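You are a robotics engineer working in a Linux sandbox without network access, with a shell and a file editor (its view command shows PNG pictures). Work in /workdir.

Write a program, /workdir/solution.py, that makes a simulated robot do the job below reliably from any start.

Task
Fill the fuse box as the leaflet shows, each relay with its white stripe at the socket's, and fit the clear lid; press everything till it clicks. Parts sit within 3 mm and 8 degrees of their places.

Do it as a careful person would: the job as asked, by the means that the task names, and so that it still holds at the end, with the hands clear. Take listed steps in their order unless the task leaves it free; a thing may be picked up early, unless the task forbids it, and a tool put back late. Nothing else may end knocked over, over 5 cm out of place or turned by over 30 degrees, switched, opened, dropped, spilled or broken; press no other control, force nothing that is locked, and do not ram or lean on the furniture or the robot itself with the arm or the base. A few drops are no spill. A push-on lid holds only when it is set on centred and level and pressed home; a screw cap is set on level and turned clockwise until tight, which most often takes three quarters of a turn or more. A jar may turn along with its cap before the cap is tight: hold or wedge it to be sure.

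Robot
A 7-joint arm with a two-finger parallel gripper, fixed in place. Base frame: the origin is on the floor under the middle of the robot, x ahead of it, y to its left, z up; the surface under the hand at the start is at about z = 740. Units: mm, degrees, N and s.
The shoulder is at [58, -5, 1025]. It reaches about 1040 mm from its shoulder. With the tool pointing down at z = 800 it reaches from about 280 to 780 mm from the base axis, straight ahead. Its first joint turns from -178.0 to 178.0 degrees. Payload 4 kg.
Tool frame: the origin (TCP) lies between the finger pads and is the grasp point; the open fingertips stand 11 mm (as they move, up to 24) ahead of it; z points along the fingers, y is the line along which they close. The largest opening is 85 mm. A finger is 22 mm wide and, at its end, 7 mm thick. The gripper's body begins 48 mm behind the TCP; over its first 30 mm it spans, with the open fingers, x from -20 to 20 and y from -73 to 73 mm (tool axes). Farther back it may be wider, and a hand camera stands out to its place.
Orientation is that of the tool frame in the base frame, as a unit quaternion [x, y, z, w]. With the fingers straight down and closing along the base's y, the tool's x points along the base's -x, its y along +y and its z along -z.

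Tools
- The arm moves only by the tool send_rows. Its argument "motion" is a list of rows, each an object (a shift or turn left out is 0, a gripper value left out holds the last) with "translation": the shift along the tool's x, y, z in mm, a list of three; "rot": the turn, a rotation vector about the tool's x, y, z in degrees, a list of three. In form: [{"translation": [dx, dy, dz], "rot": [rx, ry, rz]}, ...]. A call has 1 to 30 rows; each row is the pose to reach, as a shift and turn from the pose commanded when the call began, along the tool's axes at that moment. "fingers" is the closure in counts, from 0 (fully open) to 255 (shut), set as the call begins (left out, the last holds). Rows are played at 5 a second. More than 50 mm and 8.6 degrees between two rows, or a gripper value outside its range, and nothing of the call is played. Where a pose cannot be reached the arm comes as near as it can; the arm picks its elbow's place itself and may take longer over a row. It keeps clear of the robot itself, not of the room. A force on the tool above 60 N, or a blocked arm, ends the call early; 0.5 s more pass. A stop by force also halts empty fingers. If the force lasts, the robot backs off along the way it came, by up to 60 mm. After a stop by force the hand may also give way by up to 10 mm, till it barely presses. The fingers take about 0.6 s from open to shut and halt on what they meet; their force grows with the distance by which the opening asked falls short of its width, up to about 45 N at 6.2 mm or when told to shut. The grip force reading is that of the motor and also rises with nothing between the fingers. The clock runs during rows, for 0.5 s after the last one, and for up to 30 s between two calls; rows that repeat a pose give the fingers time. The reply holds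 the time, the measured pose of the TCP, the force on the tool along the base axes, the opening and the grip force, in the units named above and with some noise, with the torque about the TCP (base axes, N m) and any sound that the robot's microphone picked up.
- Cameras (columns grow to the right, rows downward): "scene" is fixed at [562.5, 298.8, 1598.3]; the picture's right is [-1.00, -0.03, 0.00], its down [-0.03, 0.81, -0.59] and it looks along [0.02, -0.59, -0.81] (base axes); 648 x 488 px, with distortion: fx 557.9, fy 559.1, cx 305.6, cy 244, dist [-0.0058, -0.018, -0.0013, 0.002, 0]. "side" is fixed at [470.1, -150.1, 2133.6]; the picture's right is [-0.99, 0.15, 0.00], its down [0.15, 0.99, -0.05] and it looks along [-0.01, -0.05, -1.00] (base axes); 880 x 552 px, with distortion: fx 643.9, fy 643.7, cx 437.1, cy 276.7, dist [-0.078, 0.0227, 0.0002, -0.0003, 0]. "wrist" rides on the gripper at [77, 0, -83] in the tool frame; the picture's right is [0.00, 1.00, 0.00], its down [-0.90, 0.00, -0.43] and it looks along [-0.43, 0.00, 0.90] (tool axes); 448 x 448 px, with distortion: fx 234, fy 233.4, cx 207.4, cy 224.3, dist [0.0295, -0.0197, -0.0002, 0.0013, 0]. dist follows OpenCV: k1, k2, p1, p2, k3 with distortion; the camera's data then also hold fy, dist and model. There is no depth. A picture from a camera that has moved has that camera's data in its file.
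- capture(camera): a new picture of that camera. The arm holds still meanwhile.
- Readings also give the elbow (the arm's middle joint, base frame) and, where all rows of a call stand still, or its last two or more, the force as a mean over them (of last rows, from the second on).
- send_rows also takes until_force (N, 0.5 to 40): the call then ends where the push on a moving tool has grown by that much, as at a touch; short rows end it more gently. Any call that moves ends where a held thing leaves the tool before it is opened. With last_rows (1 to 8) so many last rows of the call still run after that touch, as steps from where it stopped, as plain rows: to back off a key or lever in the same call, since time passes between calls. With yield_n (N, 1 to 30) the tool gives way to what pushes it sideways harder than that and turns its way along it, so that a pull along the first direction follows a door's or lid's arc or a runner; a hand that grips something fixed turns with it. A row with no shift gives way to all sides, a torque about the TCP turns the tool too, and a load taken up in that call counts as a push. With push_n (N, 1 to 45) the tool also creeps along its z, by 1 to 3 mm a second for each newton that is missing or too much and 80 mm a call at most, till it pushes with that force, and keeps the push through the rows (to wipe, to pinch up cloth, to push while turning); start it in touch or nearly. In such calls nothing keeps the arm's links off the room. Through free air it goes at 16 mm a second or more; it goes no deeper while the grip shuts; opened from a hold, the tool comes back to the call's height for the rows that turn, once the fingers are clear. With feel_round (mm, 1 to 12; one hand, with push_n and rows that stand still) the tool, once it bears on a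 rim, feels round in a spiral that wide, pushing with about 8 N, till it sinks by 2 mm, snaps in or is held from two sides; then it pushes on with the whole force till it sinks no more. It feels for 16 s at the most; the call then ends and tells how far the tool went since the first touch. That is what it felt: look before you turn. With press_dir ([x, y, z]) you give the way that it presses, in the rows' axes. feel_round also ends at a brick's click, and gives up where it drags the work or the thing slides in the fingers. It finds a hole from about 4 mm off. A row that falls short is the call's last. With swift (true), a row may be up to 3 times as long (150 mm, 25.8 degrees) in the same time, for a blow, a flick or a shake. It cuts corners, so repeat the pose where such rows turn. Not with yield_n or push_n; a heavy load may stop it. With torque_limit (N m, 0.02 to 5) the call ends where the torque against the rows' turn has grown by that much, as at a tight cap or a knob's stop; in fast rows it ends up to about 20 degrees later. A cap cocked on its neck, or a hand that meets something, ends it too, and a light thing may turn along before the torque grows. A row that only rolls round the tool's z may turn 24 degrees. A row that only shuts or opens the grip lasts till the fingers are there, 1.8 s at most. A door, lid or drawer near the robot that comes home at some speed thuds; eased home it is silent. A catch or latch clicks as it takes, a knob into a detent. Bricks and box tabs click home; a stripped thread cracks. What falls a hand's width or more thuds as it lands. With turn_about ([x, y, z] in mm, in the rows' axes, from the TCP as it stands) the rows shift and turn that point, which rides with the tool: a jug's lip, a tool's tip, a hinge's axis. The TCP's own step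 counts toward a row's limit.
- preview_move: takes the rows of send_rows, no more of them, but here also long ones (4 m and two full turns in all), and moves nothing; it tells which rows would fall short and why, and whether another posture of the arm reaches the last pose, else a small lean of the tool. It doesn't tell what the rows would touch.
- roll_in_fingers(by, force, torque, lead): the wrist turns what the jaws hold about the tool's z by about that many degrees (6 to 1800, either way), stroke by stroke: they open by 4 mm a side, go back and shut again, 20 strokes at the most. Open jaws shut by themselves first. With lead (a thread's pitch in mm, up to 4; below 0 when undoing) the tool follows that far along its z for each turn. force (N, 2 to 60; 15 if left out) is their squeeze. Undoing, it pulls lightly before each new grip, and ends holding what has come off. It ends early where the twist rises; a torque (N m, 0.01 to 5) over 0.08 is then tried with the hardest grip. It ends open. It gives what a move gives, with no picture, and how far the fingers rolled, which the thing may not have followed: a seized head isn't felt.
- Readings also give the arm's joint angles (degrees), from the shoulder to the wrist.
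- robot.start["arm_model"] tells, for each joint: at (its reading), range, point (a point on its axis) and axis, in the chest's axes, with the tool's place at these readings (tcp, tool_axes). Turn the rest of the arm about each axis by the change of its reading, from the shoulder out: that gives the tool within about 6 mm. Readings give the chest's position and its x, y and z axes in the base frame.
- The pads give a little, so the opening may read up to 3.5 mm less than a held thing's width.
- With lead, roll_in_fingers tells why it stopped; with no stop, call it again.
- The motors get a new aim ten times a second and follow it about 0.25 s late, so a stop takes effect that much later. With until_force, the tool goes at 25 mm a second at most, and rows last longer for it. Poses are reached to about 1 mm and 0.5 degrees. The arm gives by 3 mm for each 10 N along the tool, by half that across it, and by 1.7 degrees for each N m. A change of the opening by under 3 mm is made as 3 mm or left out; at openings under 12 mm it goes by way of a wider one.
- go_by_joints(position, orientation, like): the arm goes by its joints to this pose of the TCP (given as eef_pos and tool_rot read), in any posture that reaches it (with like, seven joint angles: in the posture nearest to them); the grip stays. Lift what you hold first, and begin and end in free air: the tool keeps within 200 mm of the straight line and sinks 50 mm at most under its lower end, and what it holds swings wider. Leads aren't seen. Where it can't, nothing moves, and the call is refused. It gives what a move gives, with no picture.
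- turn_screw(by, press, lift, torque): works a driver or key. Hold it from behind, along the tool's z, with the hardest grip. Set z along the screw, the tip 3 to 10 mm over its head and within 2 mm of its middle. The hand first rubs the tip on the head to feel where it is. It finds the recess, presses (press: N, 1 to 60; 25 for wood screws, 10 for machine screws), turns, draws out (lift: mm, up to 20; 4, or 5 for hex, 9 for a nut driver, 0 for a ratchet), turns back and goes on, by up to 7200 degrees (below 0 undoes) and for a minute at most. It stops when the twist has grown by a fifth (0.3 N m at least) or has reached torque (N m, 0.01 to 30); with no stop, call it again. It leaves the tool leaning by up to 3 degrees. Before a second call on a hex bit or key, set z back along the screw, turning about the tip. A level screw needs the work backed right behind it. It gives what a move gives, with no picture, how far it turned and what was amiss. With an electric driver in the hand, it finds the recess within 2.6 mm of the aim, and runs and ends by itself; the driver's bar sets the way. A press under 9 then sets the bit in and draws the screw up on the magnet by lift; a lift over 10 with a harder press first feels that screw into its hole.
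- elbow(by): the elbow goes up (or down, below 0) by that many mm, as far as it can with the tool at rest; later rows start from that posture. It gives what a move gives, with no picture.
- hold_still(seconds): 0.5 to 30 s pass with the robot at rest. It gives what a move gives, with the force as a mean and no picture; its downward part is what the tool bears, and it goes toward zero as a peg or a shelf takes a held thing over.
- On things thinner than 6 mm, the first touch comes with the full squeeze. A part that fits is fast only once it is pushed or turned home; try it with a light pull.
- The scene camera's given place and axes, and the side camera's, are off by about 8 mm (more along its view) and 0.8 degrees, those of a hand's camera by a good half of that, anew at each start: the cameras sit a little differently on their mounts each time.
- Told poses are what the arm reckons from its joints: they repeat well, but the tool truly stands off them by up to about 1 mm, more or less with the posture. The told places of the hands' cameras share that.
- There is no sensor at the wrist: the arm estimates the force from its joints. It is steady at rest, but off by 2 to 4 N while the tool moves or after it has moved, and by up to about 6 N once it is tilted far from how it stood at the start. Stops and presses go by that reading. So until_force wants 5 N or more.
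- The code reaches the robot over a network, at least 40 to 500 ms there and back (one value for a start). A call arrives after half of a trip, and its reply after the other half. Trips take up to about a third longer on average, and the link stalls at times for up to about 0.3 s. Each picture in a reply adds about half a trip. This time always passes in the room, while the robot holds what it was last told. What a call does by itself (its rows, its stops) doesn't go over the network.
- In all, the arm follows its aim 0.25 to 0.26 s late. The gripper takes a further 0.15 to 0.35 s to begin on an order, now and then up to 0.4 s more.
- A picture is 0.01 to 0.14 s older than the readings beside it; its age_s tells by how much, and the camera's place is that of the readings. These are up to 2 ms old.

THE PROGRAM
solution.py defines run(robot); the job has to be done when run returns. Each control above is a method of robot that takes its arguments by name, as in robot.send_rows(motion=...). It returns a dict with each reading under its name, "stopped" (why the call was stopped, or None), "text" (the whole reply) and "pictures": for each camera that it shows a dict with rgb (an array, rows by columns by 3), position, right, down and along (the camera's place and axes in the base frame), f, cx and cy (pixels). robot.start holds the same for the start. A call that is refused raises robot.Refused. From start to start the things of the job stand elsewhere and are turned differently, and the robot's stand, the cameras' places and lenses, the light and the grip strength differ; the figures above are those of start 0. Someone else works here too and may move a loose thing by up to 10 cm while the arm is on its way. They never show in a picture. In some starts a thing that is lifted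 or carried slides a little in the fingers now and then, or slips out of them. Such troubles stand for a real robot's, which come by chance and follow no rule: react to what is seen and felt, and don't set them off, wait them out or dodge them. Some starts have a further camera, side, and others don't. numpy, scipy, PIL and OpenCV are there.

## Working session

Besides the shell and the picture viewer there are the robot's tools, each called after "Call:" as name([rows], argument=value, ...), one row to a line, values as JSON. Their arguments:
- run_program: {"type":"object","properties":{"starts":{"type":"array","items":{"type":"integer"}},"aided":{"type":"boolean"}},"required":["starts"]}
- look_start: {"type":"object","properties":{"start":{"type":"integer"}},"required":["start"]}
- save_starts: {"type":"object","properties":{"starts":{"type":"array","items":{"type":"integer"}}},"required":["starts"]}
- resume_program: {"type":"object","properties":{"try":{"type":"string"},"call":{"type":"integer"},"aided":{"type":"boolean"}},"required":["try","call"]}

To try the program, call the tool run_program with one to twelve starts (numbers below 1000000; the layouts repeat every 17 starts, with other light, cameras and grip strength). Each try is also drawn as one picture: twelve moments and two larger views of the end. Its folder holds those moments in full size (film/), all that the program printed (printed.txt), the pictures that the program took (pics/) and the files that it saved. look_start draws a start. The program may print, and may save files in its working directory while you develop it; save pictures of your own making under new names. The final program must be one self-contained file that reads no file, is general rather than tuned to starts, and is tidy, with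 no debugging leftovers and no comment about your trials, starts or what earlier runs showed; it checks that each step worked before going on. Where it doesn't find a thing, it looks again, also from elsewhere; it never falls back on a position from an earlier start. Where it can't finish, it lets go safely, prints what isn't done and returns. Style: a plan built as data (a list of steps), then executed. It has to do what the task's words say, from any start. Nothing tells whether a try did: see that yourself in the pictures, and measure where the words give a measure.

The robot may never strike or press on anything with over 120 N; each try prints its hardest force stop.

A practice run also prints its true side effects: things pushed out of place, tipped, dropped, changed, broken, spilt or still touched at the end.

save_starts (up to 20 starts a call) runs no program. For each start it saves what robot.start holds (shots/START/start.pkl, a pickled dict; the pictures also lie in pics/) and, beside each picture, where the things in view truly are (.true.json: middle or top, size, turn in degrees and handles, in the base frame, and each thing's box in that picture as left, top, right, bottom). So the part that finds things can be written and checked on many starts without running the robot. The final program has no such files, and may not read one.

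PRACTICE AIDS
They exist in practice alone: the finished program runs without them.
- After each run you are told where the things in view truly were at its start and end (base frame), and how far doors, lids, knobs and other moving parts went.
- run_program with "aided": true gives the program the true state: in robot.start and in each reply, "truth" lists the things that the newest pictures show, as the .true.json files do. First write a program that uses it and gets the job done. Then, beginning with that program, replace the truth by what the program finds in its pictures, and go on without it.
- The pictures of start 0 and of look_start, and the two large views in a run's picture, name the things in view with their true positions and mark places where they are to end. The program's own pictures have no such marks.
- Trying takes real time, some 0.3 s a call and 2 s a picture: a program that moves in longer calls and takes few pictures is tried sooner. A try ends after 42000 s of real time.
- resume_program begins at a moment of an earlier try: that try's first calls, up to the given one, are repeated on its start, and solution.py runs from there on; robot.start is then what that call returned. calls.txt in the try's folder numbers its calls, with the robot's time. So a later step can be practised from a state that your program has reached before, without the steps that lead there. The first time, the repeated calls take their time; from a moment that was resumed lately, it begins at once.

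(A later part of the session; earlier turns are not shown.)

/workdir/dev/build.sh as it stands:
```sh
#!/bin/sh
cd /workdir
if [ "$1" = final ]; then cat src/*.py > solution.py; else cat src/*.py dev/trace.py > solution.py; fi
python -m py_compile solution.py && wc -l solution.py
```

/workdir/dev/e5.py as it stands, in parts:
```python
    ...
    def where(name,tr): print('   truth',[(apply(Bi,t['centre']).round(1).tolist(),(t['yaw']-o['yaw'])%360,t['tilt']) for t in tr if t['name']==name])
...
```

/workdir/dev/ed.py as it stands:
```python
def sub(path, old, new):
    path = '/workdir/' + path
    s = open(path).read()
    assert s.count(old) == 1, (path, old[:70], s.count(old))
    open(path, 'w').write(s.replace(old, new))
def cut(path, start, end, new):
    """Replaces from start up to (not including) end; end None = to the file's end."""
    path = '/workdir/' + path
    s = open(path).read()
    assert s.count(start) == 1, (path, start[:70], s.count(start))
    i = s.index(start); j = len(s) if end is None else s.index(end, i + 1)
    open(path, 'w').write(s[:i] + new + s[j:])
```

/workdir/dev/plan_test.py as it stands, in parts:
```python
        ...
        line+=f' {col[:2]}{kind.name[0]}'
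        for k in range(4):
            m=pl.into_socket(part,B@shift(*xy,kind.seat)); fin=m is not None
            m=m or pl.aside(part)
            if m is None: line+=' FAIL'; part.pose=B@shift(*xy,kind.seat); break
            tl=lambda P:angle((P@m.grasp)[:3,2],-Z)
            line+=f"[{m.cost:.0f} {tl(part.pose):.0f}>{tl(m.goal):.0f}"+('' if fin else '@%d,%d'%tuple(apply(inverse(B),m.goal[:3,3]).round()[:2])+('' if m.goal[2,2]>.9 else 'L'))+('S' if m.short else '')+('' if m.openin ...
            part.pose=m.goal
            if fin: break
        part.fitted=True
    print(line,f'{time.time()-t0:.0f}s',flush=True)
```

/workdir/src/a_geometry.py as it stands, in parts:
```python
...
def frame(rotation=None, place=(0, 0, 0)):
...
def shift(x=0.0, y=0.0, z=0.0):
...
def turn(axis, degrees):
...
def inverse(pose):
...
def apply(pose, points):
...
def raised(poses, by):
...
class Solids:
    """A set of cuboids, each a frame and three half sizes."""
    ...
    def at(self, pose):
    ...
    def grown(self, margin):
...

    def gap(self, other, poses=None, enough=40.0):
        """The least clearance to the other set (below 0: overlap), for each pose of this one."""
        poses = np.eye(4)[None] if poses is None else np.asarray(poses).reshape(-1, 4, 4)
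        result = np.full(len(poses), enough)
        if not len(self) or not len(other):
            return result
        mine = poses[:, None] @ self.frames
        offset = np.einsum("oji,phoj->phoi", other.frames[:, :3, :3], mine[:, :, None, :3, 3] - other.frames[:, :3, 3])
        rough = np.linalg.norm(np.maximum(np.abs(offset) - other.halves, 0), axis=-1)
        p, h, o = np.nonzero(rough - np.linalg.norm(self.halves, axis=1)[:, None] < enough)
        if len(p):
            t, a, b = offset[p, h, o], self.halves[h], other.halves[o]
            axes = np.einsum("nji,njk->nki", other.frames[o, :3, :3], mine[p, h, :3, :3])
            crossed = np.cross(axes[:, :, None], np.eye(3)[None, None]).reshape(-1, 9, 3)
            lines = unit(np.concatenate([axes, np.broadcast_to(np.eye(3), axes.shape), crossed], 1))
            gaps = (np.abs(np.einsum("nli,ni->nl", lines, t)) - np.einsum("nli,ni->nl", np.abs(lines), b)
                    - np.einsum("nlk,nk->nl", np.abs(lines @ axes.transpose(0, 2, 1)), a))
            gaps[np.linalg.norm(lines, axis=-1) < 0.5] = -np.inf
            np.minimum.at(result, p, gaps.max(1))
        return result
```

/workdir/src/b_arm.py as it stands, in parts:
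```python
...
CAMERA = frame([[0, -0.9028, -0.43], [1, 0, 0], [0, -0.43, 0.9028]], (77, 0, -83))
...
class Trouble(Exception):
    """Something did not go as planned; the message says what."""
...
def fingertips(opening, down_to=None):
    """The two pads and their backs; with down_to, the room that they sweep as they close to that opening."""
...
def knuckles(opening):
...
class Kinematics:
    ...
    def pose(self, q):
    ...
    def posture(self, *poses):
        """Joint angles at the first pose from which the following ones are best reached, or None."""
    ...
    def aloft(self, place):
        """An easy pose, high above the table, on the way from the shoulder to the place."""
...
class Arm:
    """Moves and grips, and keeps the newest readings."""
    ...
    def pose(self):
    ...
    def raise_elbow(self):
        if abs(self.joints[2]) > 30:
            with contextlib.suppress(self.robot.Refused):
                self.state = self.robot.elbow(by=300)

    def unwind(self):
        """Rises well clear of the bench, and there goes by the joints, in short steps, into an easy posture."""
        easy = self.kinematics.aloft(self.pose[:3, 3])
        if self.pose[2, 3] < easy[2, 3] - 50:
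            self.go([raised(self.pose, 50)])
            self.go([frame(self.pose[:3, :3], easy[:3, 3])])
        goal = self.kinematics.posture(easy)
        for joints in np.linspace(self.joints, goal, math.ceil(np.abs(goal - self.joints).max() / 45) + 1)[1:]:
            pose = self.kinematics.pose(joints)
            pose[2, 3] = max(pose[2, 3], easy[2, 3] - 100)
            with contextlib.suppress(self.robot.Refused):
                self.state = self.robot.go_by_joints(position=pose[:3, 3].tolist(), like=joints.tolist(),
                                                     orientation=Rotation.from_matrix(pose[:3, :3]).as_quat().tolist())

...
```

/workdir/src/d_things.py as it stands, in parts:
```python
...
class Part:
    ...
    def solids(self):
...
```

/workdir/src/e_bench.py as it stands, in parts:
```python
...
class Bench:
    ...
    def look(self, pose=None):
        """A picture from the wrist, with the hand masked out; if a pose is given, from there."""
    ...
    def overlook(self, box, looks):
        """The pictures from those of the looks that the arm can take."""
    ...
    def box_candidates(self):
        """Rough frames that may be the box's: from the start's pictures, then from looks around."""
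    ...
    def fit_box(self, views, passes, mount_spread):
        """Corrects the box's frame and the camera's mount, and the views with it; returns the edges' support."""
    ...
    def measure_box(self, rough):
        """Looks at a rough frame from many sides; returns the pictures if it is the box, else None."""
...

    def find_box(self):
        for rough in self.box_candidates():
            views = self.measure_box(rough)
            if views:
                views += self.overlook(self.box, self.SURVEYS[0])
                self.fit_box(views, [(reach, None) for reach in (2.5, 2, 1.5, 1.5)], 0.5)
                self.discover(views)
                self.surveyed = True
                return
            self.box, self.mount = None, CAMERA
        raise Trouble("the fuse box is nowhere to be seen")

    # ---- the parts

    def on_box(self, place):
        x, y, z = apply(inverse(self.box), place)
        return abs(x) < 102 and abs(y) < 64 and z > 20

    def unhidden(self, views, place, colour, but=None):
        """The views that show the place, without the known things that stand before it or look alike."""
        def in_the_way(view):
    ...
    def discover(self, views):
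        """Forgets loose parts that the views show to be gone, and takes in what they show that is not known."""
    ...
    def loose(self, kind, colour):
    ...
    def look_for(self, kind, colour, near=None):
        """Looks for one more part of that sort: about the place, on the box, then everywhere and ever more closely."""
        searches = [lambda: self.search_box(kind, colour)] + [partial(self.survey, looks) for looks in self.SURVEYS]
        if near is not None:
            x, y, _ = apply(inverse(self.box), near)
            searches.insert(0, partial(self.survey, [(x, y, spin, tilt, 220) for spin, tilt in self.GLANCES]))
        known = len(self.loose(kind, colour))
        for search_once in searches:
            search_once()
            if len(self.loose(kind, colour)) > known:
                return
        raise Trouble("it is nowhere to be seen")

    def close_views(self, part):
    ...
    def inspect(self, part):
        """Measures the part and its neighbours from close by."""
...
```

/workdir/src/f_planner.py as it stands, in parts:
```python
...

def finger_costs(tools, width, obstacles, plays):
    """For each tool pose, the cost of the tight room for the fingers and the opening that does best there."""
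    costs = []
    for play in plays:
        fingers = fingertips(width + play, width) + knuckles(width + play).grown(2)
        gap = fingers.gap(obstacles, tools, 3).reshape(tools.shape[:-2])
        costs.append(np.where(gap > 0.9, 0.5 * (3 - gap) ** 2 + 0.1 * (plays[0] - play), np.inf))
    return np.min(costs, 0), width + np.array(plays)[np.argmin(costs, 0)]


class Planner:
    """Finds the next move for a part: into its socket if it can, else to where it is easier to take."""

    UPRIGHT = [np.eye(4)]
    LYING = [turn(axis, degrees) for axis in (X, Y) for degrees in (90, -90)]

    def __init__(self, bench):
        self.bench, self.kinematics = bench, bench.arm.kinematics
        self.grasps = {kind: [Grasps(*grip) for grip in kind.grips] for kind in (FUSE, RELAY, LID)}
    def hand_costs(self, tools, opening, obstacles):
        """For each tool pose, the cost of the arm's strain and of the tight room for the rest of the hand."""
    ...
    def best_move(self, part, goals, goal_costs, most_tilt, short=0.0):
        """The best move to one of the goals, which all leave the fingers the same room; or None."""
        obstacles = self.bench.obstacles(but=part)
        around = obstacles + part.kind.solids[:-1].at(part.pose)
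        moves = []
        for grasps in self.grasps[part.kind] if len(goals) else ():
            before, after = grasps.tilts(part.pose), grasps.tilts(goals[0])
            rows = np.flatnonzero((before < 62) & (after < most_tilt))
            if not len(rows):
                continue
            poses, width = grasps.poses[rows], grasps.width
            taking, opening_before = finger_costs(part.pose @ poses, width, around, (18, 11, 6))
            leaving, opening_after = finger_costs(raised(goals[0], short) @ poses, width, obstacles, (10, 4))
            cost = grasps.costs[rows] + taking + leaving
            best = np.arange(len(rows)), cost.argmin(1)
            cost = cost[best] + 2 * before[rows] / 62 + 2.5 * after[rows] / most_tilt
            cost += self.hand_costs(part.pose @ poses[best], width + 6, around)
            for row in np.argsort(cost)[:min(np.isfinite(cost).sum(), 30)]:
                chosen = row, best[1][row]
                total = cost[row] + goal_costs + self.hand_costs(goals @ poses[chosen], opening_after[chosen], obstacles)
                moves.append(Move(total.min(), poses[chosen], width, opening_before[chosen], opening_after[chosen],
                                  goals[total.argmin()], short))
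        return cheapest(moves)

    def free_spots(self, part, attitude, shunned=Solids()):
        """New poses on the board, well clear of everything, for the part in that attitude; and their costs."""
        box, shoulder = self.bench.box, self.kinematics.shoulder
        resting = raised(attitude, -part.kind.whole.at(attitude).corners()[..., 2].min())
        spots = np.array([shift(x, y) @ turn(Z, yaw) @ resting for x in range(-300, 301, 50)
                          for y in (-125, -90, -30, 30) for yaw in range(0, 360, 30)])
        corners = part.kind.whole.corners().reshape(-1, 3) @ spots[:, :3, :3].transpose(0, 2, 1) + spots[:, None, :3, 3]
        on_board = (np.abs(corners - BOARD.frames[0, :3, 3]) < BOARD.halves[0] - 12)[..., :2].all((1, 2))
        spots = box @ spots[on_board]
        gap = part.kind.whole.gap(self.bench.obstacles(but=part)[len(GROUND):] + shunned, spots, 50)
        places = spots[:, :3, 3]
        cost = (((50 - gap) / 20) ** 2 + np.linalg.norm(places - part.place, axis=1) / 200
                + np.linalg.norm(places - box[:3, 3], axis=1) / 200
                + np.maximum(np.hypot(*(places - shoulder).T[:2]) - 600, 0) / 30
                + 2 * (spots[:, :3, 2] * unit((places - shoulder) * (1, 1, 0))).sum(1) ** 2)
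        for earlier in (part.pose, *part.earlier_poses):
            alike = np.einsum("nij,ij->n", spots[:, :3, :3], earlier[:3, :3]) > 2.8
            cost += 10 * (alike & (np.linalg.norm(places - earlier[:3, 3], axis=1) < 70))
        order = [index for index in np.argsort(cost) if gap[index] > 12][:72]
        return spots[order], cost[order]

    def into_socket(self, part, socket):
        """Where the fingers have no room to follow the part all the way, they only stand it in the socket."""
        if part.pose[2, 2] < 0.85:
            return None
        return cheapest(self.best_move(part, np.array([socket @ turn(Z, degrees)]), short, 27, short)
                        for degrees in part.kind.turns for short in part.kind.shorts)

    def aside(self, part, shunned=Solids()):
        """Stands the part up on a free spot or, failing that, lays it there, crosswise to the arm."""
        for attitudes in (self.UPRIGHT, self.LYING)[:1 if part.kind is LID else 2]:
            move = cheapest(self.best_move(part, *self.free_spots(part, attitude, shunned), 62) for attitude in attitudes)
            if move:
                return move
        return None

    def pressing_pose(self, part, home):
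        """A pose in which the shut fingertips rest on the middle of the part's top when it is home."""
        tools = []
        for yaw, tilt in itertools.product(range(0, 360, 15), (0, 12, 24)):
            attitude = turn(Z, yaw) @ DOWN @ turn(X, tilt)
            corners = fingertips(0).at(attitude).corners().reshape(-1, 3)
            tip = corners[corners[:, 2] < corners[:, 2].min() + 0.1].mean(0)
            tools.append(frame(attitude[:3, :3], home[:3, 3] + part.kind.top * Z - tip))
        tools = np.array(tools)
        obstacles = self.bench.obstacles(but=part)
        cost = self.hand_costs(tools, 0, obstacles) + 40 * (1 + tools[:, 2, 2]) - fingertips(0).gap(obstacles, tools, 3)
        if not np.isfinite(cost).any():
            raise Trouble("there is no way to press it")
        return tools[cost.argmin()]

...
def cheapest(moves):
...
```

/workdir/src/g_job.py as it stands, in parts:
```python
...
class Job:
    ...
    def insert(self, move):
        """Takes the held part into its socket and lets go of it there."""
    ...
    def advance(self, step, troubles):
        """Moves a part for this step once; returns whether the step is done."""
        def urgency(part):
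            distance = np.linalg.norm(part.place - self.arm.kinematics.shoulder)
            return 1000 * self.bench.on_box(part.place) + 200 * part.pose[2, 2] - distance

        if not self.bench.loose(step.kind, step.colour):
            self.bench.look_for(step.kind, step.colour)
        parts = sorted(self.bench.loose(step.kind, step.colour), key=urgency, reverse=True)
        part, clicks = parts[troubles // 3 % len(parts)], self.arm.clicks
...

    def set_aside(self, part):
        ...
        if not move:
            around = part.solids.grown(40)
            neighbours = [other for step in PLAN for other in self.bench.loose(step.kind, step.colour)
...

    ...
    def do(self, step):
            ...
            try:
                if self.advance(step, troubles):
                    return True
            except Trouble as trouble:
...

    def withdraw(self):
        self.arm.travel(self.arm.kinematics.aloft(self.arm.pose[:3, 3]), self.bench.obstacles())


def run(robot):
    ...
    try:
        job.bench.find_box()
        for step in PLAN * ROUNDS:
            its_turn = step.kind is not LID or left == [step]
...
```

Call:
resume_program(try="026_start23", call=154)

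```text
start 23: the program ran to its end; ended at 353 s after 6 calls; force stops 0; side effects: fb relay1 is still touched; picture: runs/027_start23/film.png
truly, at the start (base frame, mm): grey relay middle [711.0, -153.0, 767.0], turned -135.0 degrees; blue relay middle [507.0, -216.0, 758.0], turned 121.0 degrees; grey relay middle [792.0, -164.0, 763.0], turned -164.0 degrees; orange relay middle [669.0, -195.0, 767.0], turned -135.0 degrees; yellow fuse middle [317.0, -368.0, 746.0], turned -130.0 degrees; red fuse middle [529.0, -546.0, 755.0], turned -63.0 degrees; green fuse middle [300.0, -645.0, 747.0], turned 115.0 degrees; pink fuse middle [443.0, -446.0, 755.0], turned 168.0 degrees; green fuse middle [395.0, -493.0, 755.0], turned 104.0 degrees; blue fuse middle [298.0, -528.0, 755.0], turned -102.0 degrees; pink fuse middle [411.0, -571.0, 755.0], turned 171.0 degrees; clear lid middle [763.0, -293.0, 781.0], turned 126.0 degrees; engine fuse box middle [595.0, -411.0, 777.0], turned -135.0 degrees; fuse box board middle [584.0, -400.0, 744.0], turned -135.0 degrees; white fuse middle [457.0, -556.0, 761.0], turned -135.0 degrees
truly, at the end (base frame, mm): grey relay middle [654.0, -390.0, 800.0], turned -134.0 degrees; blue relay middle [128.0, -595.0, 1249.0], turned 84.0 degrees; grey relay middle [792.0, -164.0, 763.0], turned -160.0 degrees; orange relay middle [669.0, -195.0, 767.0], turned -135.0 degrees; yellow fuse middle [317.0, -368.0, 746.0], turned -130.0 degrees; red fuse middle [529.0, -546.0, 755.0], turned -63.0 degrees; green fuse middle [300.0, -645.0, 747.0], turned 115.0 degrees; pink fuse middle [443.0, -446.0, 755.0], turned 168.0 degrees; green fuse middle [395.0, -493.0, 755.0], turned 104.0 degrees; blue fuse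 middle [298.0, -527.0, 755.0], turned -102.0 degrees; pink fuse middle [411.0, -571.0, 755.0], turned 171.0 degrees; clear lid middle [763.0, -293.0, 781.0], turned 126.0 degrees
[-32.  26.  28.  84.  72. -28. -30.] [ 616. -530. 1247.]
ok 344 [ 544. -595. 1231.] [-31.  25.  30.  85.  71. -11. -30.] [-32.  26.  28.  84.  72. -10. -30.] None
ok 346 [ 448. -643. 1221.] [-34.  25.  26.  84.  72.  11. -29.] [-32.  26.  28.  84.  72.  10. -30.] None
ok 348 [ 341. -657. 1221.] [-31.  25.  29.  85.  72.  30. -30.] [-32.  26.  28.  84.  72.  30. -30.] None
ok 350 [ 236. -636. 1233.] [-31.  25.  30.  85.  71.  49. -29.] [-32.  26.  28.  84.  72.  50. -30.] None
ok 351 [ 237. -636. 1233.] [-31.  25.  30.  85.  71.  49. -29.] [-32.  26.  28.  84.  72.  50. -30.] None
ok 353 [ 147. -581. 1255.] [-31.  25.  30.  85.  71.  70. -29.] [-32.  26.  28.  84.  72.  70. -30.] None
time_s: 352.8
eef_pos: [146.7, -581.0, 1254.7]
tool_rot: [0.669, -0.386, -0.154, 0.616]
wrist_force: [7.7, 0.9, 1.8]
wrist_torque: [0.16, 0.15, -0.38]
opening: 28.0
grasp_force: 42.7
joint angles: [-31.2, 25.0, 29.8, 84.6, 71.2, 69.6, -29.4]
elbow: [212.1, -99.1, 1405.1]
chest position: [-0.0, -0.0, 1024.7]
chest axes: [[1.0, 0.0, 0.0], [0.0, 1.0, 0.0], [0.0, 0.0, 1.0]]
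```

```bash
cd /workdir; cat src/a_geometry.py src/b_arm.py > solution.py && cat >> solution.py <<'E'

def run(robot):
    np.set_printoptions(precision=0, suppress=True, linewidth=200)
    a = Arm(robot); K = a.kinematics
    def gj(q, like=True):
        q = np.array(q, float); p = K.pose(q); k = dict(like=list(map(float, q))) if like else {}
        try:
            a.state = o = robot.go_by_joints(position=p[:3, 3].tolist(), orientation=Rotation.from_matrix(p[:3, :3]).as_quat().tolist(), **k)
            print('ok', round(o['time_s']), np.array(o['eef_pos']), a.joints, np.array(q), o['stopped']); return True
        except robot.Refused as e: print('refused', p[:3, 3], np.array(q), e)
    q0 = a.joints
    print(K.posture(K.aloft(a.pose[:3, 3])))
    for q in [(-32,25,20,82,47,9,-20), (-32,25,20,82,47,20,-20), (-32,26,28,84,72,47,-30), (-32,26,28,84,47,47,-30), (-32,23,10,80,24,47,-10), (-32,22,0,80,0,85,0)]:
        for _ in range(2):
            if gj(q):
                gj(q0); break
E
```

```text
(no output)
```

Call:
resume_program(try="026_start23", call=154)

```text
start 23: the program ran to its end; ended at 345 s after 12 calls; force stops 0; side effects: fb relay1 is still touched; picture: runs/028_start23/film.png
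truly, at the start (base frame, mm): grey relay middle [711.0, -153.0, 767.0], turned -135.0 degrees; blue relay middle [507.0, -216.0, 758.0], turned 121.0 degrees; grey relay middle [792.0, -164.0, 763.0], turned -164.0 degrees; orange relay middle [669.0, -195.0, 767.0], turned -135.0 degrees; yellow fuse middle [317.0, -368.0, 746.0], turned -130.0 degrees; red fuse middle [529.0, -546.0, 755.0], turned -63.0 degrees; green fuse middle [300.0, -645.0, 747.0], turned 115.0 degrees; pink fuse middle [443.0, -446.0, 755.0], turned 168.0 degrees; green fuse middle [395.0, -493.0, 755.0], turned 104.0 degrees; blue fuse middle [298.0, -528.0, 755.0], turned -102.0 degrees; pink fuse middle [411.0, -571.0, 755.0], turned 171.0 degrees; clear lid middle [763.0, -293.0, 781.0], turned 126.0 degrees; engine fuse box middle [595.0, -411.0, 777.0], turned -135.0 degrees; fuse box board middle [584.0, -400.0, 744.0], turned -135.0 degrees; white fuse middle [457.0, -556.0, 761.0], turned -135.0 degrees
truly, at the end (base frame, mm): grey relay middle [654.0, -390.0, 800.0], turned -134.0 degrees; blue relay middle [633.0, -545.0, 1239.0], turned 176.0 degrees; grey relay middle [792.0, -164.0, 763.0], turned -160.0 degrees; orange relay middle [669.0, -195.0, 767.0], turned -135.0 degrees; yellow fuse middle [317.0, -368.0, 746.0], turned -130.0 degrees; red fuse middle [529.0, -546.0, 755.0], turned -63.0 degrees; green fuse middle [300.0, -645.0, 747.0], turned 115.0 degrees; pink fuse middle [443.0, -446.0, 755.0], turned 168.0 degrees; green fuse middle [395.0, -493.0, 755.0], turned 104.0 degrees; blue fuse middle [298.0, -527.0, 755.0], turned -102.0 degrees; pink fuse middle [411.0, -571.0, 755.0], turned 171.0 degrees; clear lid middle [763.0, -293.0, 781.0], turned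 126.0 degrees
[-44.  20.   0.  75.  -0.  85.  -0.]
refused [ 538. -587. 1214.] [-32.  25.  20.  82.  47.   9. -20.] it found no way there; nothing moved
refused [ 538. -587. 1214.] [-32.  25.  20.  82.  47.   9. -20.] it found no way there; nothing moved
refused [ 486. -598. 1187.] [-32.  25.  20.  82.  47.  20. -20.] it found no way there; nothing moved
refused [ 486. -598. 1187.] [-32.  25.  20.  82.  47.  20. -20.] it found no way there; nothing moved
refused [ 258. -641. 1229.] [-32.  26.  28.  84.  72.  47. -30.] it found no way there; nothing moved
refused [ 258. -641. 1229.] [-32.  26.  28.  84.  72.  47. -30.] it found no way there; nothing moved
refused [ 272. -603. 1140.] [-32.  26.  28.  84.  47.  47. -30.] it found no way there; nothing moved
refused [ 272. -603. 1140.] [-32.  26.  28.  84.  47.  47. -30.] it found no way there; nothing moved
refused [ 476. -480. 1102.] [-32.  23.  10.  80.  24.  47. -10.] it found no way there; nothing moved
refused [ 476. -480. 1102.] [-32.  23.  10.  80.  24.  47. -10.] it found no way there; nothing moved
refused [ 423. -227. 1042.] [-32.  22.   0.  80.   0.  85.   0.] it found no way there; nothing moved
refused [ 423. -227. 1042.] [-32.  22.   0.  80.   0.  85.   0.] it found no way there; nothing moved
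```

```bash
cd /workdir/dev && python - <<'E'
from ed import *
f='src/b_arm.py'
cut(f,'''        goal = self.kinematics.posture(easy)''','''            with contextlib.suppress(self.robot.Refused):
                self.state = self.robot.go_by''','''        stops = [np.r_[self.joints[:5], bend, self.joints[6]] for bend in (-10, 10, 35) if self.joints[5] < bend]
        for joints in stops + [self.kinematics.posture(easy)]:
            pose = self.kinematics.pose(joints)
''')
sub(f,'and there goes by the joints, in short steps, into an easy posture.','and there goes by the joints into an easy posture, the wrist first.')
E
cd /workdir; cat src/a_geometry.py src/b_arm.py > solution.py && cat >> solution.py <<'E'

def run(robot):
    np.set_printoptions(precision=0, suppress=True, linewidth=200)
    a = Arm(robot)
    class R:
        Refused = robot.Refused
        def __getattr__(s, n):
            def call(**k):
                try: o = getattr(robot, n)(**k)
                except robot.Refused as e:
                    print(n, 'refused', e); raise
                print(n, round(o['time_s']), np.array(o['eef_pos']), np.array(o['joint angles']), np.array(k.get('like', [])), o['stopped']); return o
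            return call
    a.robot = R()
    print(a.joints, a.pose[:3, 3])
    a.unwind()
E
```

```text
(no output)
```

Call:
resume_program(try="023_start23", call=150)

```text
start 23: the program ran to its end; ended at 354 s after 6 calls; force stops 0; side effects: fb relay1 is still touched; picture: runs/029_start23/film.png
truly, at the start (base frame, mm): grey relay middle [711.0, -153.0, 767.0], turned -135.0 degrees; blue relay middle [507.0, -216.0, 758.0], turned 121.0 degrees; grey relay middle [792.0, -164.0, 763.0], turned -164.0 degrees; orange relay middle [669.0, -195.0, 767.0], turned -135.0 degrees; yellow fuse middle [317.0, -368.0, 746.0], turned -130.0 degrees; red fuse middle [529.0, -546.0, 755.0], turned -63.0 degrees; green fuse middle [300.0, -645.0, 747.0], turned 115.0 degrees; pink fuse middle [443.0, -446.0, 755.0], turned 168.0 degrees; green fuse middle [395.0, -493.0, 755.0], turned 104.0 degrees; blue fuse middle [298.0, -528.0, 755.0], turned -102.0 degrees; pink fuse middle [411.0, -571.0, 755.0], turned 171.0 degrees; clear lid middle [763.0, -293.0, 781.0], turned 126.0 degrees; engine fuse box middle [595.0, -411.0, 777.0], turned -135.0 degrees; fuse box board middle [584.0, -400.0, 744.0], turned -135.0 degrees; white fuse middle [457.0, -556.0, 761.0], turned -135.0 degrees
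truly, at the end (base frame, mm): grey relay middle [654.0, -390.0, 800.0], turned -134.0 degrees; blue relay middle [445.0, -244.0, 1056.0], turned 148.0 degrees; grey relay middle [792.0, -164.0, 763.0], turned -160.0 degrees; orange relay middle [669.0, -195.0, 767.0], turned -135.0 degrees; yellow fuse middle [317.0, -368.0, 746.0], turned -130.0 degrees; red fuse middle [529.0, -546.0, 755.0], turned -63.0 degrees; green fuse middle [300.0, -645.0, 747.0], turned 115.0 degrees; pink fuse middle [443.0, -446.0, 755.0], turned 168.0 degrees; green fuse middle [395.0, -493.0, 755.0], turned 104.0 degrees; blue fuse middle [298.0, -527.0, 755.0], turned -102.0 degrees; pink fuse middle [411.0, -571.0, 755.0], turned 171.0 degrees; clear lid middle [763.0, -293.0, 781.0], turned 126.0 degrees; engine fuse box middle [595.0, -411.0, 777.0], turned -135.0 degrees; fuse box board middle [584.0, -400.0, 744.0], turned -135.0 degrees; white fuse middle [457.0, -556.0, 761.0], turned -135.0 degrees
[-32.  61.  46.  84.  99. -96. -35.] [ 531. -298.  846.]
send_rows 335 [ 531. -298.  896.] [-31.  57.  49.  83. 101. -99. -39.] [] None
send_rows 336 [ 448. -246. 1080.] [ -31.   31.   49.   89.  118. -104.  -50.] [] None
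go_by_joints 343 [ 338. -676. 1146.] [-29.  30.  52.  90. 115. -11. -46.] [-31.  31.  49.  89. 118. -10. -50.] None
go_by_joints 345 [ 275. -710. 1227.] [-30.  29.  49.  90. 117.  11. -48.] [-31.  31.  49.  89. 118.  10. -50.] None
go_by_joints 347 [ 199. -701. 1337.] [-30.  30.  50.  90. 119.  35. -50.] [-31.  31.  49.  89. 118.  35. -50.] None
go_by_joints 354 [ 448. -246. 1080.] [-33.  20.  -0.  75.   0.  84.  -0.] [-32.  20.  -0.  75.   0.  85.  -0.] None
```

```bash
cd /workdir/dev && python - <<'E'
from ed import *
f='src/a_geometry.py'
cut(f,'''        if not len(self) or not len(other):
            return result''','''        if len(p):''','''        if not len(self) or not len(poses):
            return result
        mine, radii = poses[:, None] @ self.frames, np.linalg.norm(self.halves, axis=1)
        centres = mine[..., :3, 3]
        middle = centres.mean((0, 1))
        other = other[other.reach(middle)[1] < (np.linalg.norm(centres - middle, axis=-1) + radii).max() + enough]
        offset, distance = other.reach(centres)
        p, h, o = np.nonzero(distance - radii[:, None] < enough)
''')
sub(f,'''    def gap(self, other''','''    def reach(self, points):
        """The points in each cuboid's frame, and their distances from it."""
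        local = np.tensordot(points, self.frames[:, :3, :3], (-1, 1))
        local -= np.einsum("oji,oj->oi", self.frames[:, :3, :3], self.frames[:, :3, 3])
        return local, np.linalg.norm(np.maximum(np.abs(local) - self.halves, 0), axis=-1)

    def gap(self, other''')
f='src/f_planner.py'
cut(f,'''def finger_costs(''','''class Planner''','''def finger_costs(tools, wanted, width, obstacles, plays):
    """For each wanted tool pose, the cost of the tight room for the fingers and the opening that does best there."""
    costs = np.full((len(plays), *wanted.shape), np.inf)
    for cost, play in zip(costs, plays):
        gap = (fingertips(width + play, width) + knuckles(width + play).grown(2)).gap(obstacles, tools[wanted], 3)
        cost[wanted] = np.where(gap > 0.9, 0.5 * (3 - gap) ** 2 + 0.1 * (plays[0] - play), np.inf)
        wanted = wanted & (cost > 0.7)
    return costs.min(0), width + np.array(plays)[costs.argmin(0)]


''')
cut(f,'''            poses, width = grasps.poses[rows]''','''            best = np.arange''','''            poses, cost, width = grasps.poses[rows], grasps.costs[rows], grasps.width
            taking, opening_before = finger_costs(part.pose @ poses, cost < np.inf, width, around, (18, 11, 6))
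            cost = cost + taking
            leaving, opening_after = finger_costs(raised(goals[0], short) @ poses, cost < np.inf, width, obstacles, (10, 4))
            cost += leaving
''')
E
cd /workdir; export OMP_NUM_THREADS=1 OPENBLAS_NUM_THREADS=1; (python dev/plan_test.py 0 1 2 3 4 5 6 7 8 > /tmp/p1.txt 2>&1 &  python dev/plan_test.py 9 10 11 12 13 14 15 16 > /tmp/p2.txt 2>&1; wait); cat /tmp/p1.txt /tmp/p2.txt | sed -E 's/@-?[0-9]+,-?[0-9]+//g; s/\[[0-9] 0>0\]/./g'
```

```text
0: grr. blr[3 0>0L][3 0>0L][6 35>55]. grr[4 0>0L][3 0>0L][6 35>55]. orr. yef[12 30>60]. ref[23 40>50 p11]. grf[6 0>0L][12 30>60]. pif[12 30>60]. grf[13 30>60]. blf[16 55>35]. pif[5 0>0L][12 30>60]. grl[8 20>20] 18s
1: grr. blr[7 40>40]. grr[19 25>25L][7 45>45]. orr. yef[12 30>60]. ref[19 55>35]. grf[15 30>60]. pif[19 55>35]. grf. blf[5 0>0L][12 30>60]. pif[5 0>0L][12 30>60]. grl[8 20>20] 16s
2: grr[5 10>10] blr[7 25>55][7 15>15] grr[15 20>20L][6 55>35][7 10>10] orr. yef[16 55>35]. ref[7 10>10L][12 30>60]. grf[12 30>60]. pif[5 0>0L][12 30>60]. grf[17 30>60]. blf[5 0>0L][12 30>60]. pif[8 15>15L][12 30>60]. grl[10 25>25] 18s
3: grr[5 10>10] blr[8 30>60][7 15>15] grr[4 5>5L][3 0>0L][6 35>55][7 10>10] orr. yef[17 30>60]. ref[5 0>0L][11 30>60]. grf[10 0>0L p6][12 35>55]. pif[12 30>60]. grf[10 22>5L p11][12 30>60]. blf[5 0>0L][12 30>60]. pif[5 0>0L][12 30>60]. grl[9 20>20] 21s
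4: grr. blr[8 30>60]. grr[8 30>60]. orr. yef[13 35>55]. ref[5 0>0L][12 35>55]. grf[19 30>60 p11]. pif[5 0>0L][12 35>55]. grf[13 30>60]. blf[15 55>35]. pif[12 30>60]. grl[7 15>15] 15s
5: grr. blr[7 35>55]. grr[4 0>0L][8 30>60]. orr. yef[22 35>55]. ref[7 0>0L][13 35>55]. grf[14 50>40]. pif[13 30>60]. grf[6 0>0L][16 45>45]. blf[7 0>0L][12 30>60]. pif[12 30>60]. grl[4 5>5] 17s
6: grr[4 5>5] blr[7 35>55L][3 0>0L][6 45>45][6 5>5] grr[7 55>35]. orr. yef[5 0>0L][12 35>55]. ref[13 35>55]. grf[18 45>45]. pif[13 30>60]. grf[19 30>60 p6]. blf[13 55>35]. pif[16 30>60 p11]. grl[5 15>15] 15s
7: grr[4 5>5] blr[7 35>55][6 5>5] grr[4 0>0L][3 0>0L][8 30>60]. orr. yef[8 0>0L][12 30>60]. ref[6 0>0L][12 55>35]. grf[8 3>60]. pif[13 30>60]. grf[11 25>10L p6][12 30>60]. blf[16 30>60]. pif[5 0>0L][12 30>60]. grl[8 15>15] 17s
8: grr. blr[3 0>0L][6 35>55]. grr FAIL orr. yef[13 30>60]. ref[5 0>0L][12 30>60]. grf[14 55>35 p11]. pif[20 50>40 p6]. grf[6 0>0L][12 30>60]. blf[5 0>0L][12 30>60]. pif[5 0>0L][12 30>60]. grl[9 20>20] 17s
9: grr. blr[8 40>50]. grr[6 5>5L][11 40>50]. orr. yef[13 35>55]. ref[7 0>0L][12 35>55]. grf. pif[12 30>60]. grf[5 0>0L][5 0>0L][13 30>60]. blf[10 0>0L p11][12 30>60]. pif[5 0>0L][12 30>60]. grl. 20s
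10: grr[4 0>0L][9 30>60]. blr[3 0>0L][6 35>55]. grr. orr. yef[6 0>0L][12 30>60]. ref. grf[14 55>35]. pif[11 37>30]. grf[5 0>0L][12 55>35]. blf[9 9>55]. pif[12 30>60]. grl[4 10>10] 18s
11: grr. blr[6 20>45]. grr[12 30>60]. orr. yef[13 30>60]. ref[5 0>0L][12 30>60]. grf[7 0>0L][12 35>55]. pif[15 55>35]. grf[6 0>0L][12 30>60]. blf[5 0>0L][12 30>60]. pif[5 0>0L][12 30>60]. grl[7 10>10] 20s
12: grr. blr[8 45>45]. grr[3 0>0L][7 50>40]. orr. yef. ref[7 5>5L][13 50>40]. grf[6 5>5L][12 35>55]. pif[5 0>0L][12 35>55]. grf[7 0>0L][12 30>60]. blf[5 0>0L][12 30>60]. pif[15 30>60]. grl[3 5>5] 20s
13: grr. blr[5 0>0L][3 0>0L][6 35>55]. grr[6 15>15L][3 0>0L][6 35>55]. orr. yef[18 35>55]. ref[6 0>0L][12 35>55]. grf. pif[12 30>60]. grf[6 5>5L][12 30>60]. blf[13 30>60]. pif[12 30>60]. grl[5 15>15] 18s
14: grr. blr[10 55>35]. grr[5 6>10L][11 40>50]. orr[12 0>0S] yef[20 55>35]. ref[5 0>0L][13 30>60]. grf. pif[14 30>60]. grf[17 55>35]. blf[5 0>0L][13 30>60]. pif[5 0>0L][12 30>60]. grl. 17s
15: grr[8 20>60][6 15>15] blr[6 45>45][15 10>10S] grr[15 10>10S] orr[15 10>10S] yef[13 13>60 p6][5 5>5] ref[5 0>0L][12 30>60]. grf[12 30>60]. pif[5 0>0L][12 30>60]. grf[6 5>5L][12 30>60]. blf[15 30>60]. pif[5 0>0L][12 30>60]. grl[9 25>25] 17s
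16: grr. blr[3 0>0L][6 45>45]. grr[4 0>0L][3 0>0L][6 35>55]. orr[6 0>0 p6] yef[16 50>40]. ref[10 25>25L][11 30>60]. grf[12 30>60]. pif[5 0>0L][12 30>60]. grf[7 0>0L][12 30>60]. blf[5 0>0L][14 30>60]. pif[6 0>0L][12 30>60]. grl[3 5>5] 19s
```

```bash
cd /workdir/dev && python - <<'E'
from ed import *
f='src/f_planner.py'
cut(f,'''    def free_spots(''','''    def into_socket(''','''    def free_spots(self, part, attitude, shunned=Solids()):
        """The best new poses on the board for the part in that attitude, a few for each heading; and their costs."""
        box, obstacles = self.bench.box, self.bench.obstacles(but=part)
        resting = raised(attitude, -part.kind.whole.at(attitude).corners()[..., 2].min())
        spots = np.array([[shift(x, y) @ turned for x in range(-300, 301, 25) for y in (-125, -90, -50, 0, 30, 60)]
                          for turned in (turn(Z, yaw) @ resting for yaw in range(0, 360, 30))])
        corners = np.einsum("ysij,kj->yski", spots[..., :3, :3], part.kind.whole.corners().reshape(-1, 3))
        on_board = np.abs(corners + spots[..., None, :3, 3] - BOARD.frames[0, :3, 3]) < BOARD.halves[0] - 12
        spots = box @ spots
        places = spots[..., :3, 3]
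        gap = part.kind.whole.gap(obstacles[len(GROUND):] + shunned, spots, 50).reshape(spots.shape[:2])
        cost = (((50 - gap) / 20) ** 2 + np.linalg.norm(places - part.place, axis=-1) / 200
                + np.linalg.norm(places - box[:3, 3], axis=-1) / 200
                + np.maximum(np.linalg.norm((places - self.kinematics.shoulder)[..., :2], axis=-1) - 600, 0) / 30)
        for earlier in (part.pose, *part.earlier_poses):
            alike = np.einsum("ysij,ij->ys", spots[..., :3, :3], earlier[:3, :3]) > 2.8
            cost += 10 * (alike & (np.linalg.norm(places - earlier[:3, 3], axis=-1) < 70))
        cost[(gap < 12) | ~on_board[..., :2].all((2, 3))] = np.inf
        chosen = (cost <= np.sort(cost, 1)[:, 7:8]) & np.isfinite(cost)
        spots, cost = spots[chosen], cost[chosen]
        if len(spots) and attitude[2, 2] < 0.5:
            side = np.cross(attitude[:3, :3].T @ Z, Z)
            slanted = frame(np.column_stack([np.cross(side, -Z), side, -Z])) @ turn(Y, -45) @ shift(z=-22)
            cost += np.minimum(self.hand_costs(spots @ slanted, 46, obstacles), 20)
        return spots, cost

''')
sub(f,'lays it there, crosswise to the arm.','lays it where it can be stood up.')
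sub(f,'''    def pressing_pose(''','''    def neighbours(self, part):
        """The loose parts of the job that stand close to this one, nearest first; and the room that they should leave."""
        room = part.solids.grown(40)
        others = [other for other in self.bench.parts if other is not part and not other.fitted
                  and (other.kind, other.colour) != (FUSE, "grey") and other.solids.gap(room)[0] < 10]
        return sorted(others, key=lambda other: other.solids.gap(room)[0]), room

    def pressing_pose(''')
f='src/g_job.py'
cut(f,'''            around = part.solids.grown(40)''','''                    break
            else''','''            neighbours, room = self.planner.neighbours(part)
            for part in neighbours:
                self.bench.inspect(part)
                if move := self.planner.aside(part, room):
''')
sub('dev/plan_test.py','''            if m is None: line''','''            if m is None:
                ns,room=pl.neighbours(part)
                for o in ns:
                    m=pl.aside(o,room)
                    if m: o.pose=m.goal; line+=f'<moved {o} to {apply(inverse(B),o.place).round()}>'; break
                if m: continue
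            if m is None: line''')
sub('dev/plan_test.py','for k in range(4):','for k in range(6):')
sub('dev/plan_test.py','            part.pose=m.goal\n','            part.earlier_poses+=(part.pose,); part.pose=m.goal\n')
E
cd /workdir; cat > /tmp/t.py <<'E'
import sys; sys.path.insert(0,'/workdir/dev')
from lib import *
for attitude in Planner.LYING:
    side = np.cross(attitude[:3, :3].T @ Z, Z)
    slanted = frame(np.column_stack([np.cross(side, -Z), side, -Z])) @ turn(Y, -45) @ shift(z=-22)
    print('top',attitude[:3,2].round(2),'x',(attitude@slanted)[:3,0].round(2),'z',(attitude@slanted)[:3,2].round(2),(attitude@slanted)[:3,3].round(1))
E
python /tmp/t.py
```

```text
top [ 0. -1.  0.] x [0.   0.71 0.71] z [ 0.    0.71 -0.71] [  0.  -15.6  15.6]
top [0. 1. 0.] x [ 0.   -0.71  0.71] z [ 0.   -0.71 -0.71] [ 0.  15.6 15.6]
top [1. 0. 0.] x [-0.71  0.    0.71] z [-0.71  0.   -0.71] [15.6  0.  15.6]
top [-1.  0.  0.] x [0.71 0.   0.71] z [ 0.71  0.   -0.71] [-15.6   0.   15.6]
```

```bash
cd /workdir; cat > dev/plans.sh <<'E'
cd /workdir; export OMP_NUM_THREADS=1 OPENBLAS_NUM_THREADS=1; (python dev/plan_test.py 0 1 2 3 4 5 6 7 8 > /tmp/p1.txt 2>&1 &  python dev/plan_test.py 9 10 11 12 13 14 15 16 > /tmp/p2.txt 2>&1; wait); cat /tmp/p1.txt /tmp/p2.txt | sed -E 's/@-?[0-9]+,-?[0-9]+//g; s/\[[0-9] 0>0\]/./g; s/\[([0-9]|1[0-4]) [0-9]+>[0-9]+L\]/L/g; s/\[([0-9]|1[0-4]) [0-9]+>[0-9]+\]/+/g'
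E
sh dev/plans.sh
```

```text
0: grr. blrL+. grrL+. orr. yef+. ref[17 35>55]. grfL+. pif+. grf+. blf[16 55>35]. pifL+. grl+ 16s
1: grr. blr+. grr[19 25>25L]+. orr. yef+. ref[18 30>60]. grf[16 35>55]. pif[19 55>35]. grf. blfL+. pifL+. grl+ 16s
2: grr+ blr++ grr[15 20>20L]++ orr. yef[16 55>35]. refL+. grf+. pifL+. grf[20 30>60]. blfL+. pifL+. grl+ 17s
3: grr+ blr++ grrL++ orr. yefL+. refL+. grf[11 0>0L p6]+. pif+. grf[10 22>5L p11]+. blfL+. pifL+. grl+ 20s
4: grr. blr+. grr+. orr. yef+. refL+. grf[19 30>60 p11]. pifL+. grf[16 50>40]. blf+. pif+. grl+ 14s
5: grr. blr+. grrL+. orr. yef[17 35>55]. ref[21 30>60]. grf+. pif+. grfL+. blfL+. pif[18 45>45]. grl+ 13s
6: grr+ blrL++ grr+. orr. yefL+. ref+. grf[18 45>45]. pif+. grf[21 50>40 p11]. blf+. pif[19 30>60 p11]. grl+ 12s
7: grr+ blr++ grrL+. orr. yefL+. refL+. grf+. pif+. grf[12 25>10L p6]+. blf[16 30>60]. pifL+. grl+ 15s
8: grr. blrL+. grr<moved lid to [-200.   30.   24.]>[16 20>20L]+. orr. yef[17 30>60]. refL+. grf[14 55>35 p11]. pif[20 50>40 p6]. grfL+. blfL+. pifL+. grl+ 19s
9: grr. blr+. grrL+. orr. yef+. refL+. grf. pif+. grfL+. blf[10 0>0L p11]+. pifL+. grl. 18s
10: grrL+. blrL+. grr. orr. yefL+. ref. grf+. pif+. grfL+. blf+. pif+. grl+ 18s
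11: grr. blr+. grr+. orr. yef+. ref+. grfL+. pif[15 55>35]. grfL+. blfL+. pifL+. grl+ 18s
12: grr. blr+. grrL+. orr. yef. refL+. grfL+. pifL+. grfL+. blfL+. pifL+. grl+ 21s
13: grr. blrL+. grrL+. orr. yef[15 35>55]. refL+. grf. pif+. grfL+. blf+. pif[22 45>45]. grl+ 14s
14: grr. blr+. grrL+. orr[12 0>0S] yef[20 55>35]. refL+. grf. pif[16 35>55]. grf[17 55>35]. blfL+. pifL+. grl. 15s
15: grr++ blr+[15 10>10S] grr[15 10>10S] orr[15 10>10S] yef[14 13>60 p11]+ refL+. grf+. pifL+. grfL+. blf[18 30>60]. pifL+. grl+ 15s
16: grr. blrL+. grrL+. orr[6 0>0 p6] yef[16 50>40]. refL+. grf+. pifL+. grfL+. blfL+. pifL+. grl+ 19s
```

```bash
cd /workdir/dev && python - <<'E'
from ed import *
f='src/f_planner.py'
cut(f,'''    def aside(self''','''    def neighbours(''','''    def aside(self, part, shunned=Solids()):
        """Stands the part up on a free spot or, if that is hard from here, lays it where it can be stood up."""
        def best(attitudes):
            return cheapest(self.best_move(part, *self.free_spots(part, attitude, shunned), 62) for attitude in attitudes)

        standing = best(self.UPRIGHT)
        if part.kind is LID or (standing and (standing.cost < 16 or part.earlier_poses)):
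            return standing
        lying = best(self.LYING)
        return lying if lying and (not standing or lying.cost < standing.cost - 6) else standing

''')
f='src/e_bench.py'
sub(f,'''"""Looks for one more part of that sort: about the place, on the box, then everywhere and ever more closely."""''','''"""Whether one more part of that sort is found: about the place, on the box, or anywhere on a closer look."""''')
sub(f,'''                return
        raise Trouble("it is nowhere to be seen")''','''                return True
        return False''')
cut(f,'''    def find_box(self):''','''    # ---- the parts''','''    def find_box(self):
        """Measures the box and takes stock of the parts; returns whether the box was found."""
        self.box, self.mount = None, CAMERA
        for rough in self.box_candidates():
            views = self.measure_box(rough)
            if views:
                views += self.overlook(self.box, self.SURVEYS[0])
                self.fit_box(views, [(reach, None) for reach in (2.5, 2, 1.5, 1.5)], 0.5)
                self.discover(views)
                self.surveyed = True
                return True
            self.box, self.mount = None, CAMERA
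        return False

''')
f='src/g_job.py'
sub(f,'''        if not self.bench.loose(step.kind, step.colour):
            self.bench.look_for(step.kind, step.colour)
''','')
sub(f,'''            try:
                if self.advance(step, troubles):''','''            try:
                if not (self.bench.loose(step.kind, step.colour) or self.bench.look_for(step.kind, step.colour)):
                    print(f"{step.title}: it is nowhere to be seen")
                    break
                if self.advance(step, troubles):''')
sub(f,'''    def withdraw(self):''','''    def begin(self):
        for _ in range(3):
            try:
                if self.bench.find_box():
                    return
            except Trouble as trouble:
                print(f"while looking for the box: {trouble}")
                self.arm.unwind()
        raise Trouble("the fuse box is nowhere to be seen")

    def withdraw(self):''')
sub(f,'job.bench.find_box()\n        for','job.begin()\n        for')
E
cd /workdir; dev/build.sh
```

```text
1818 solution.py
```

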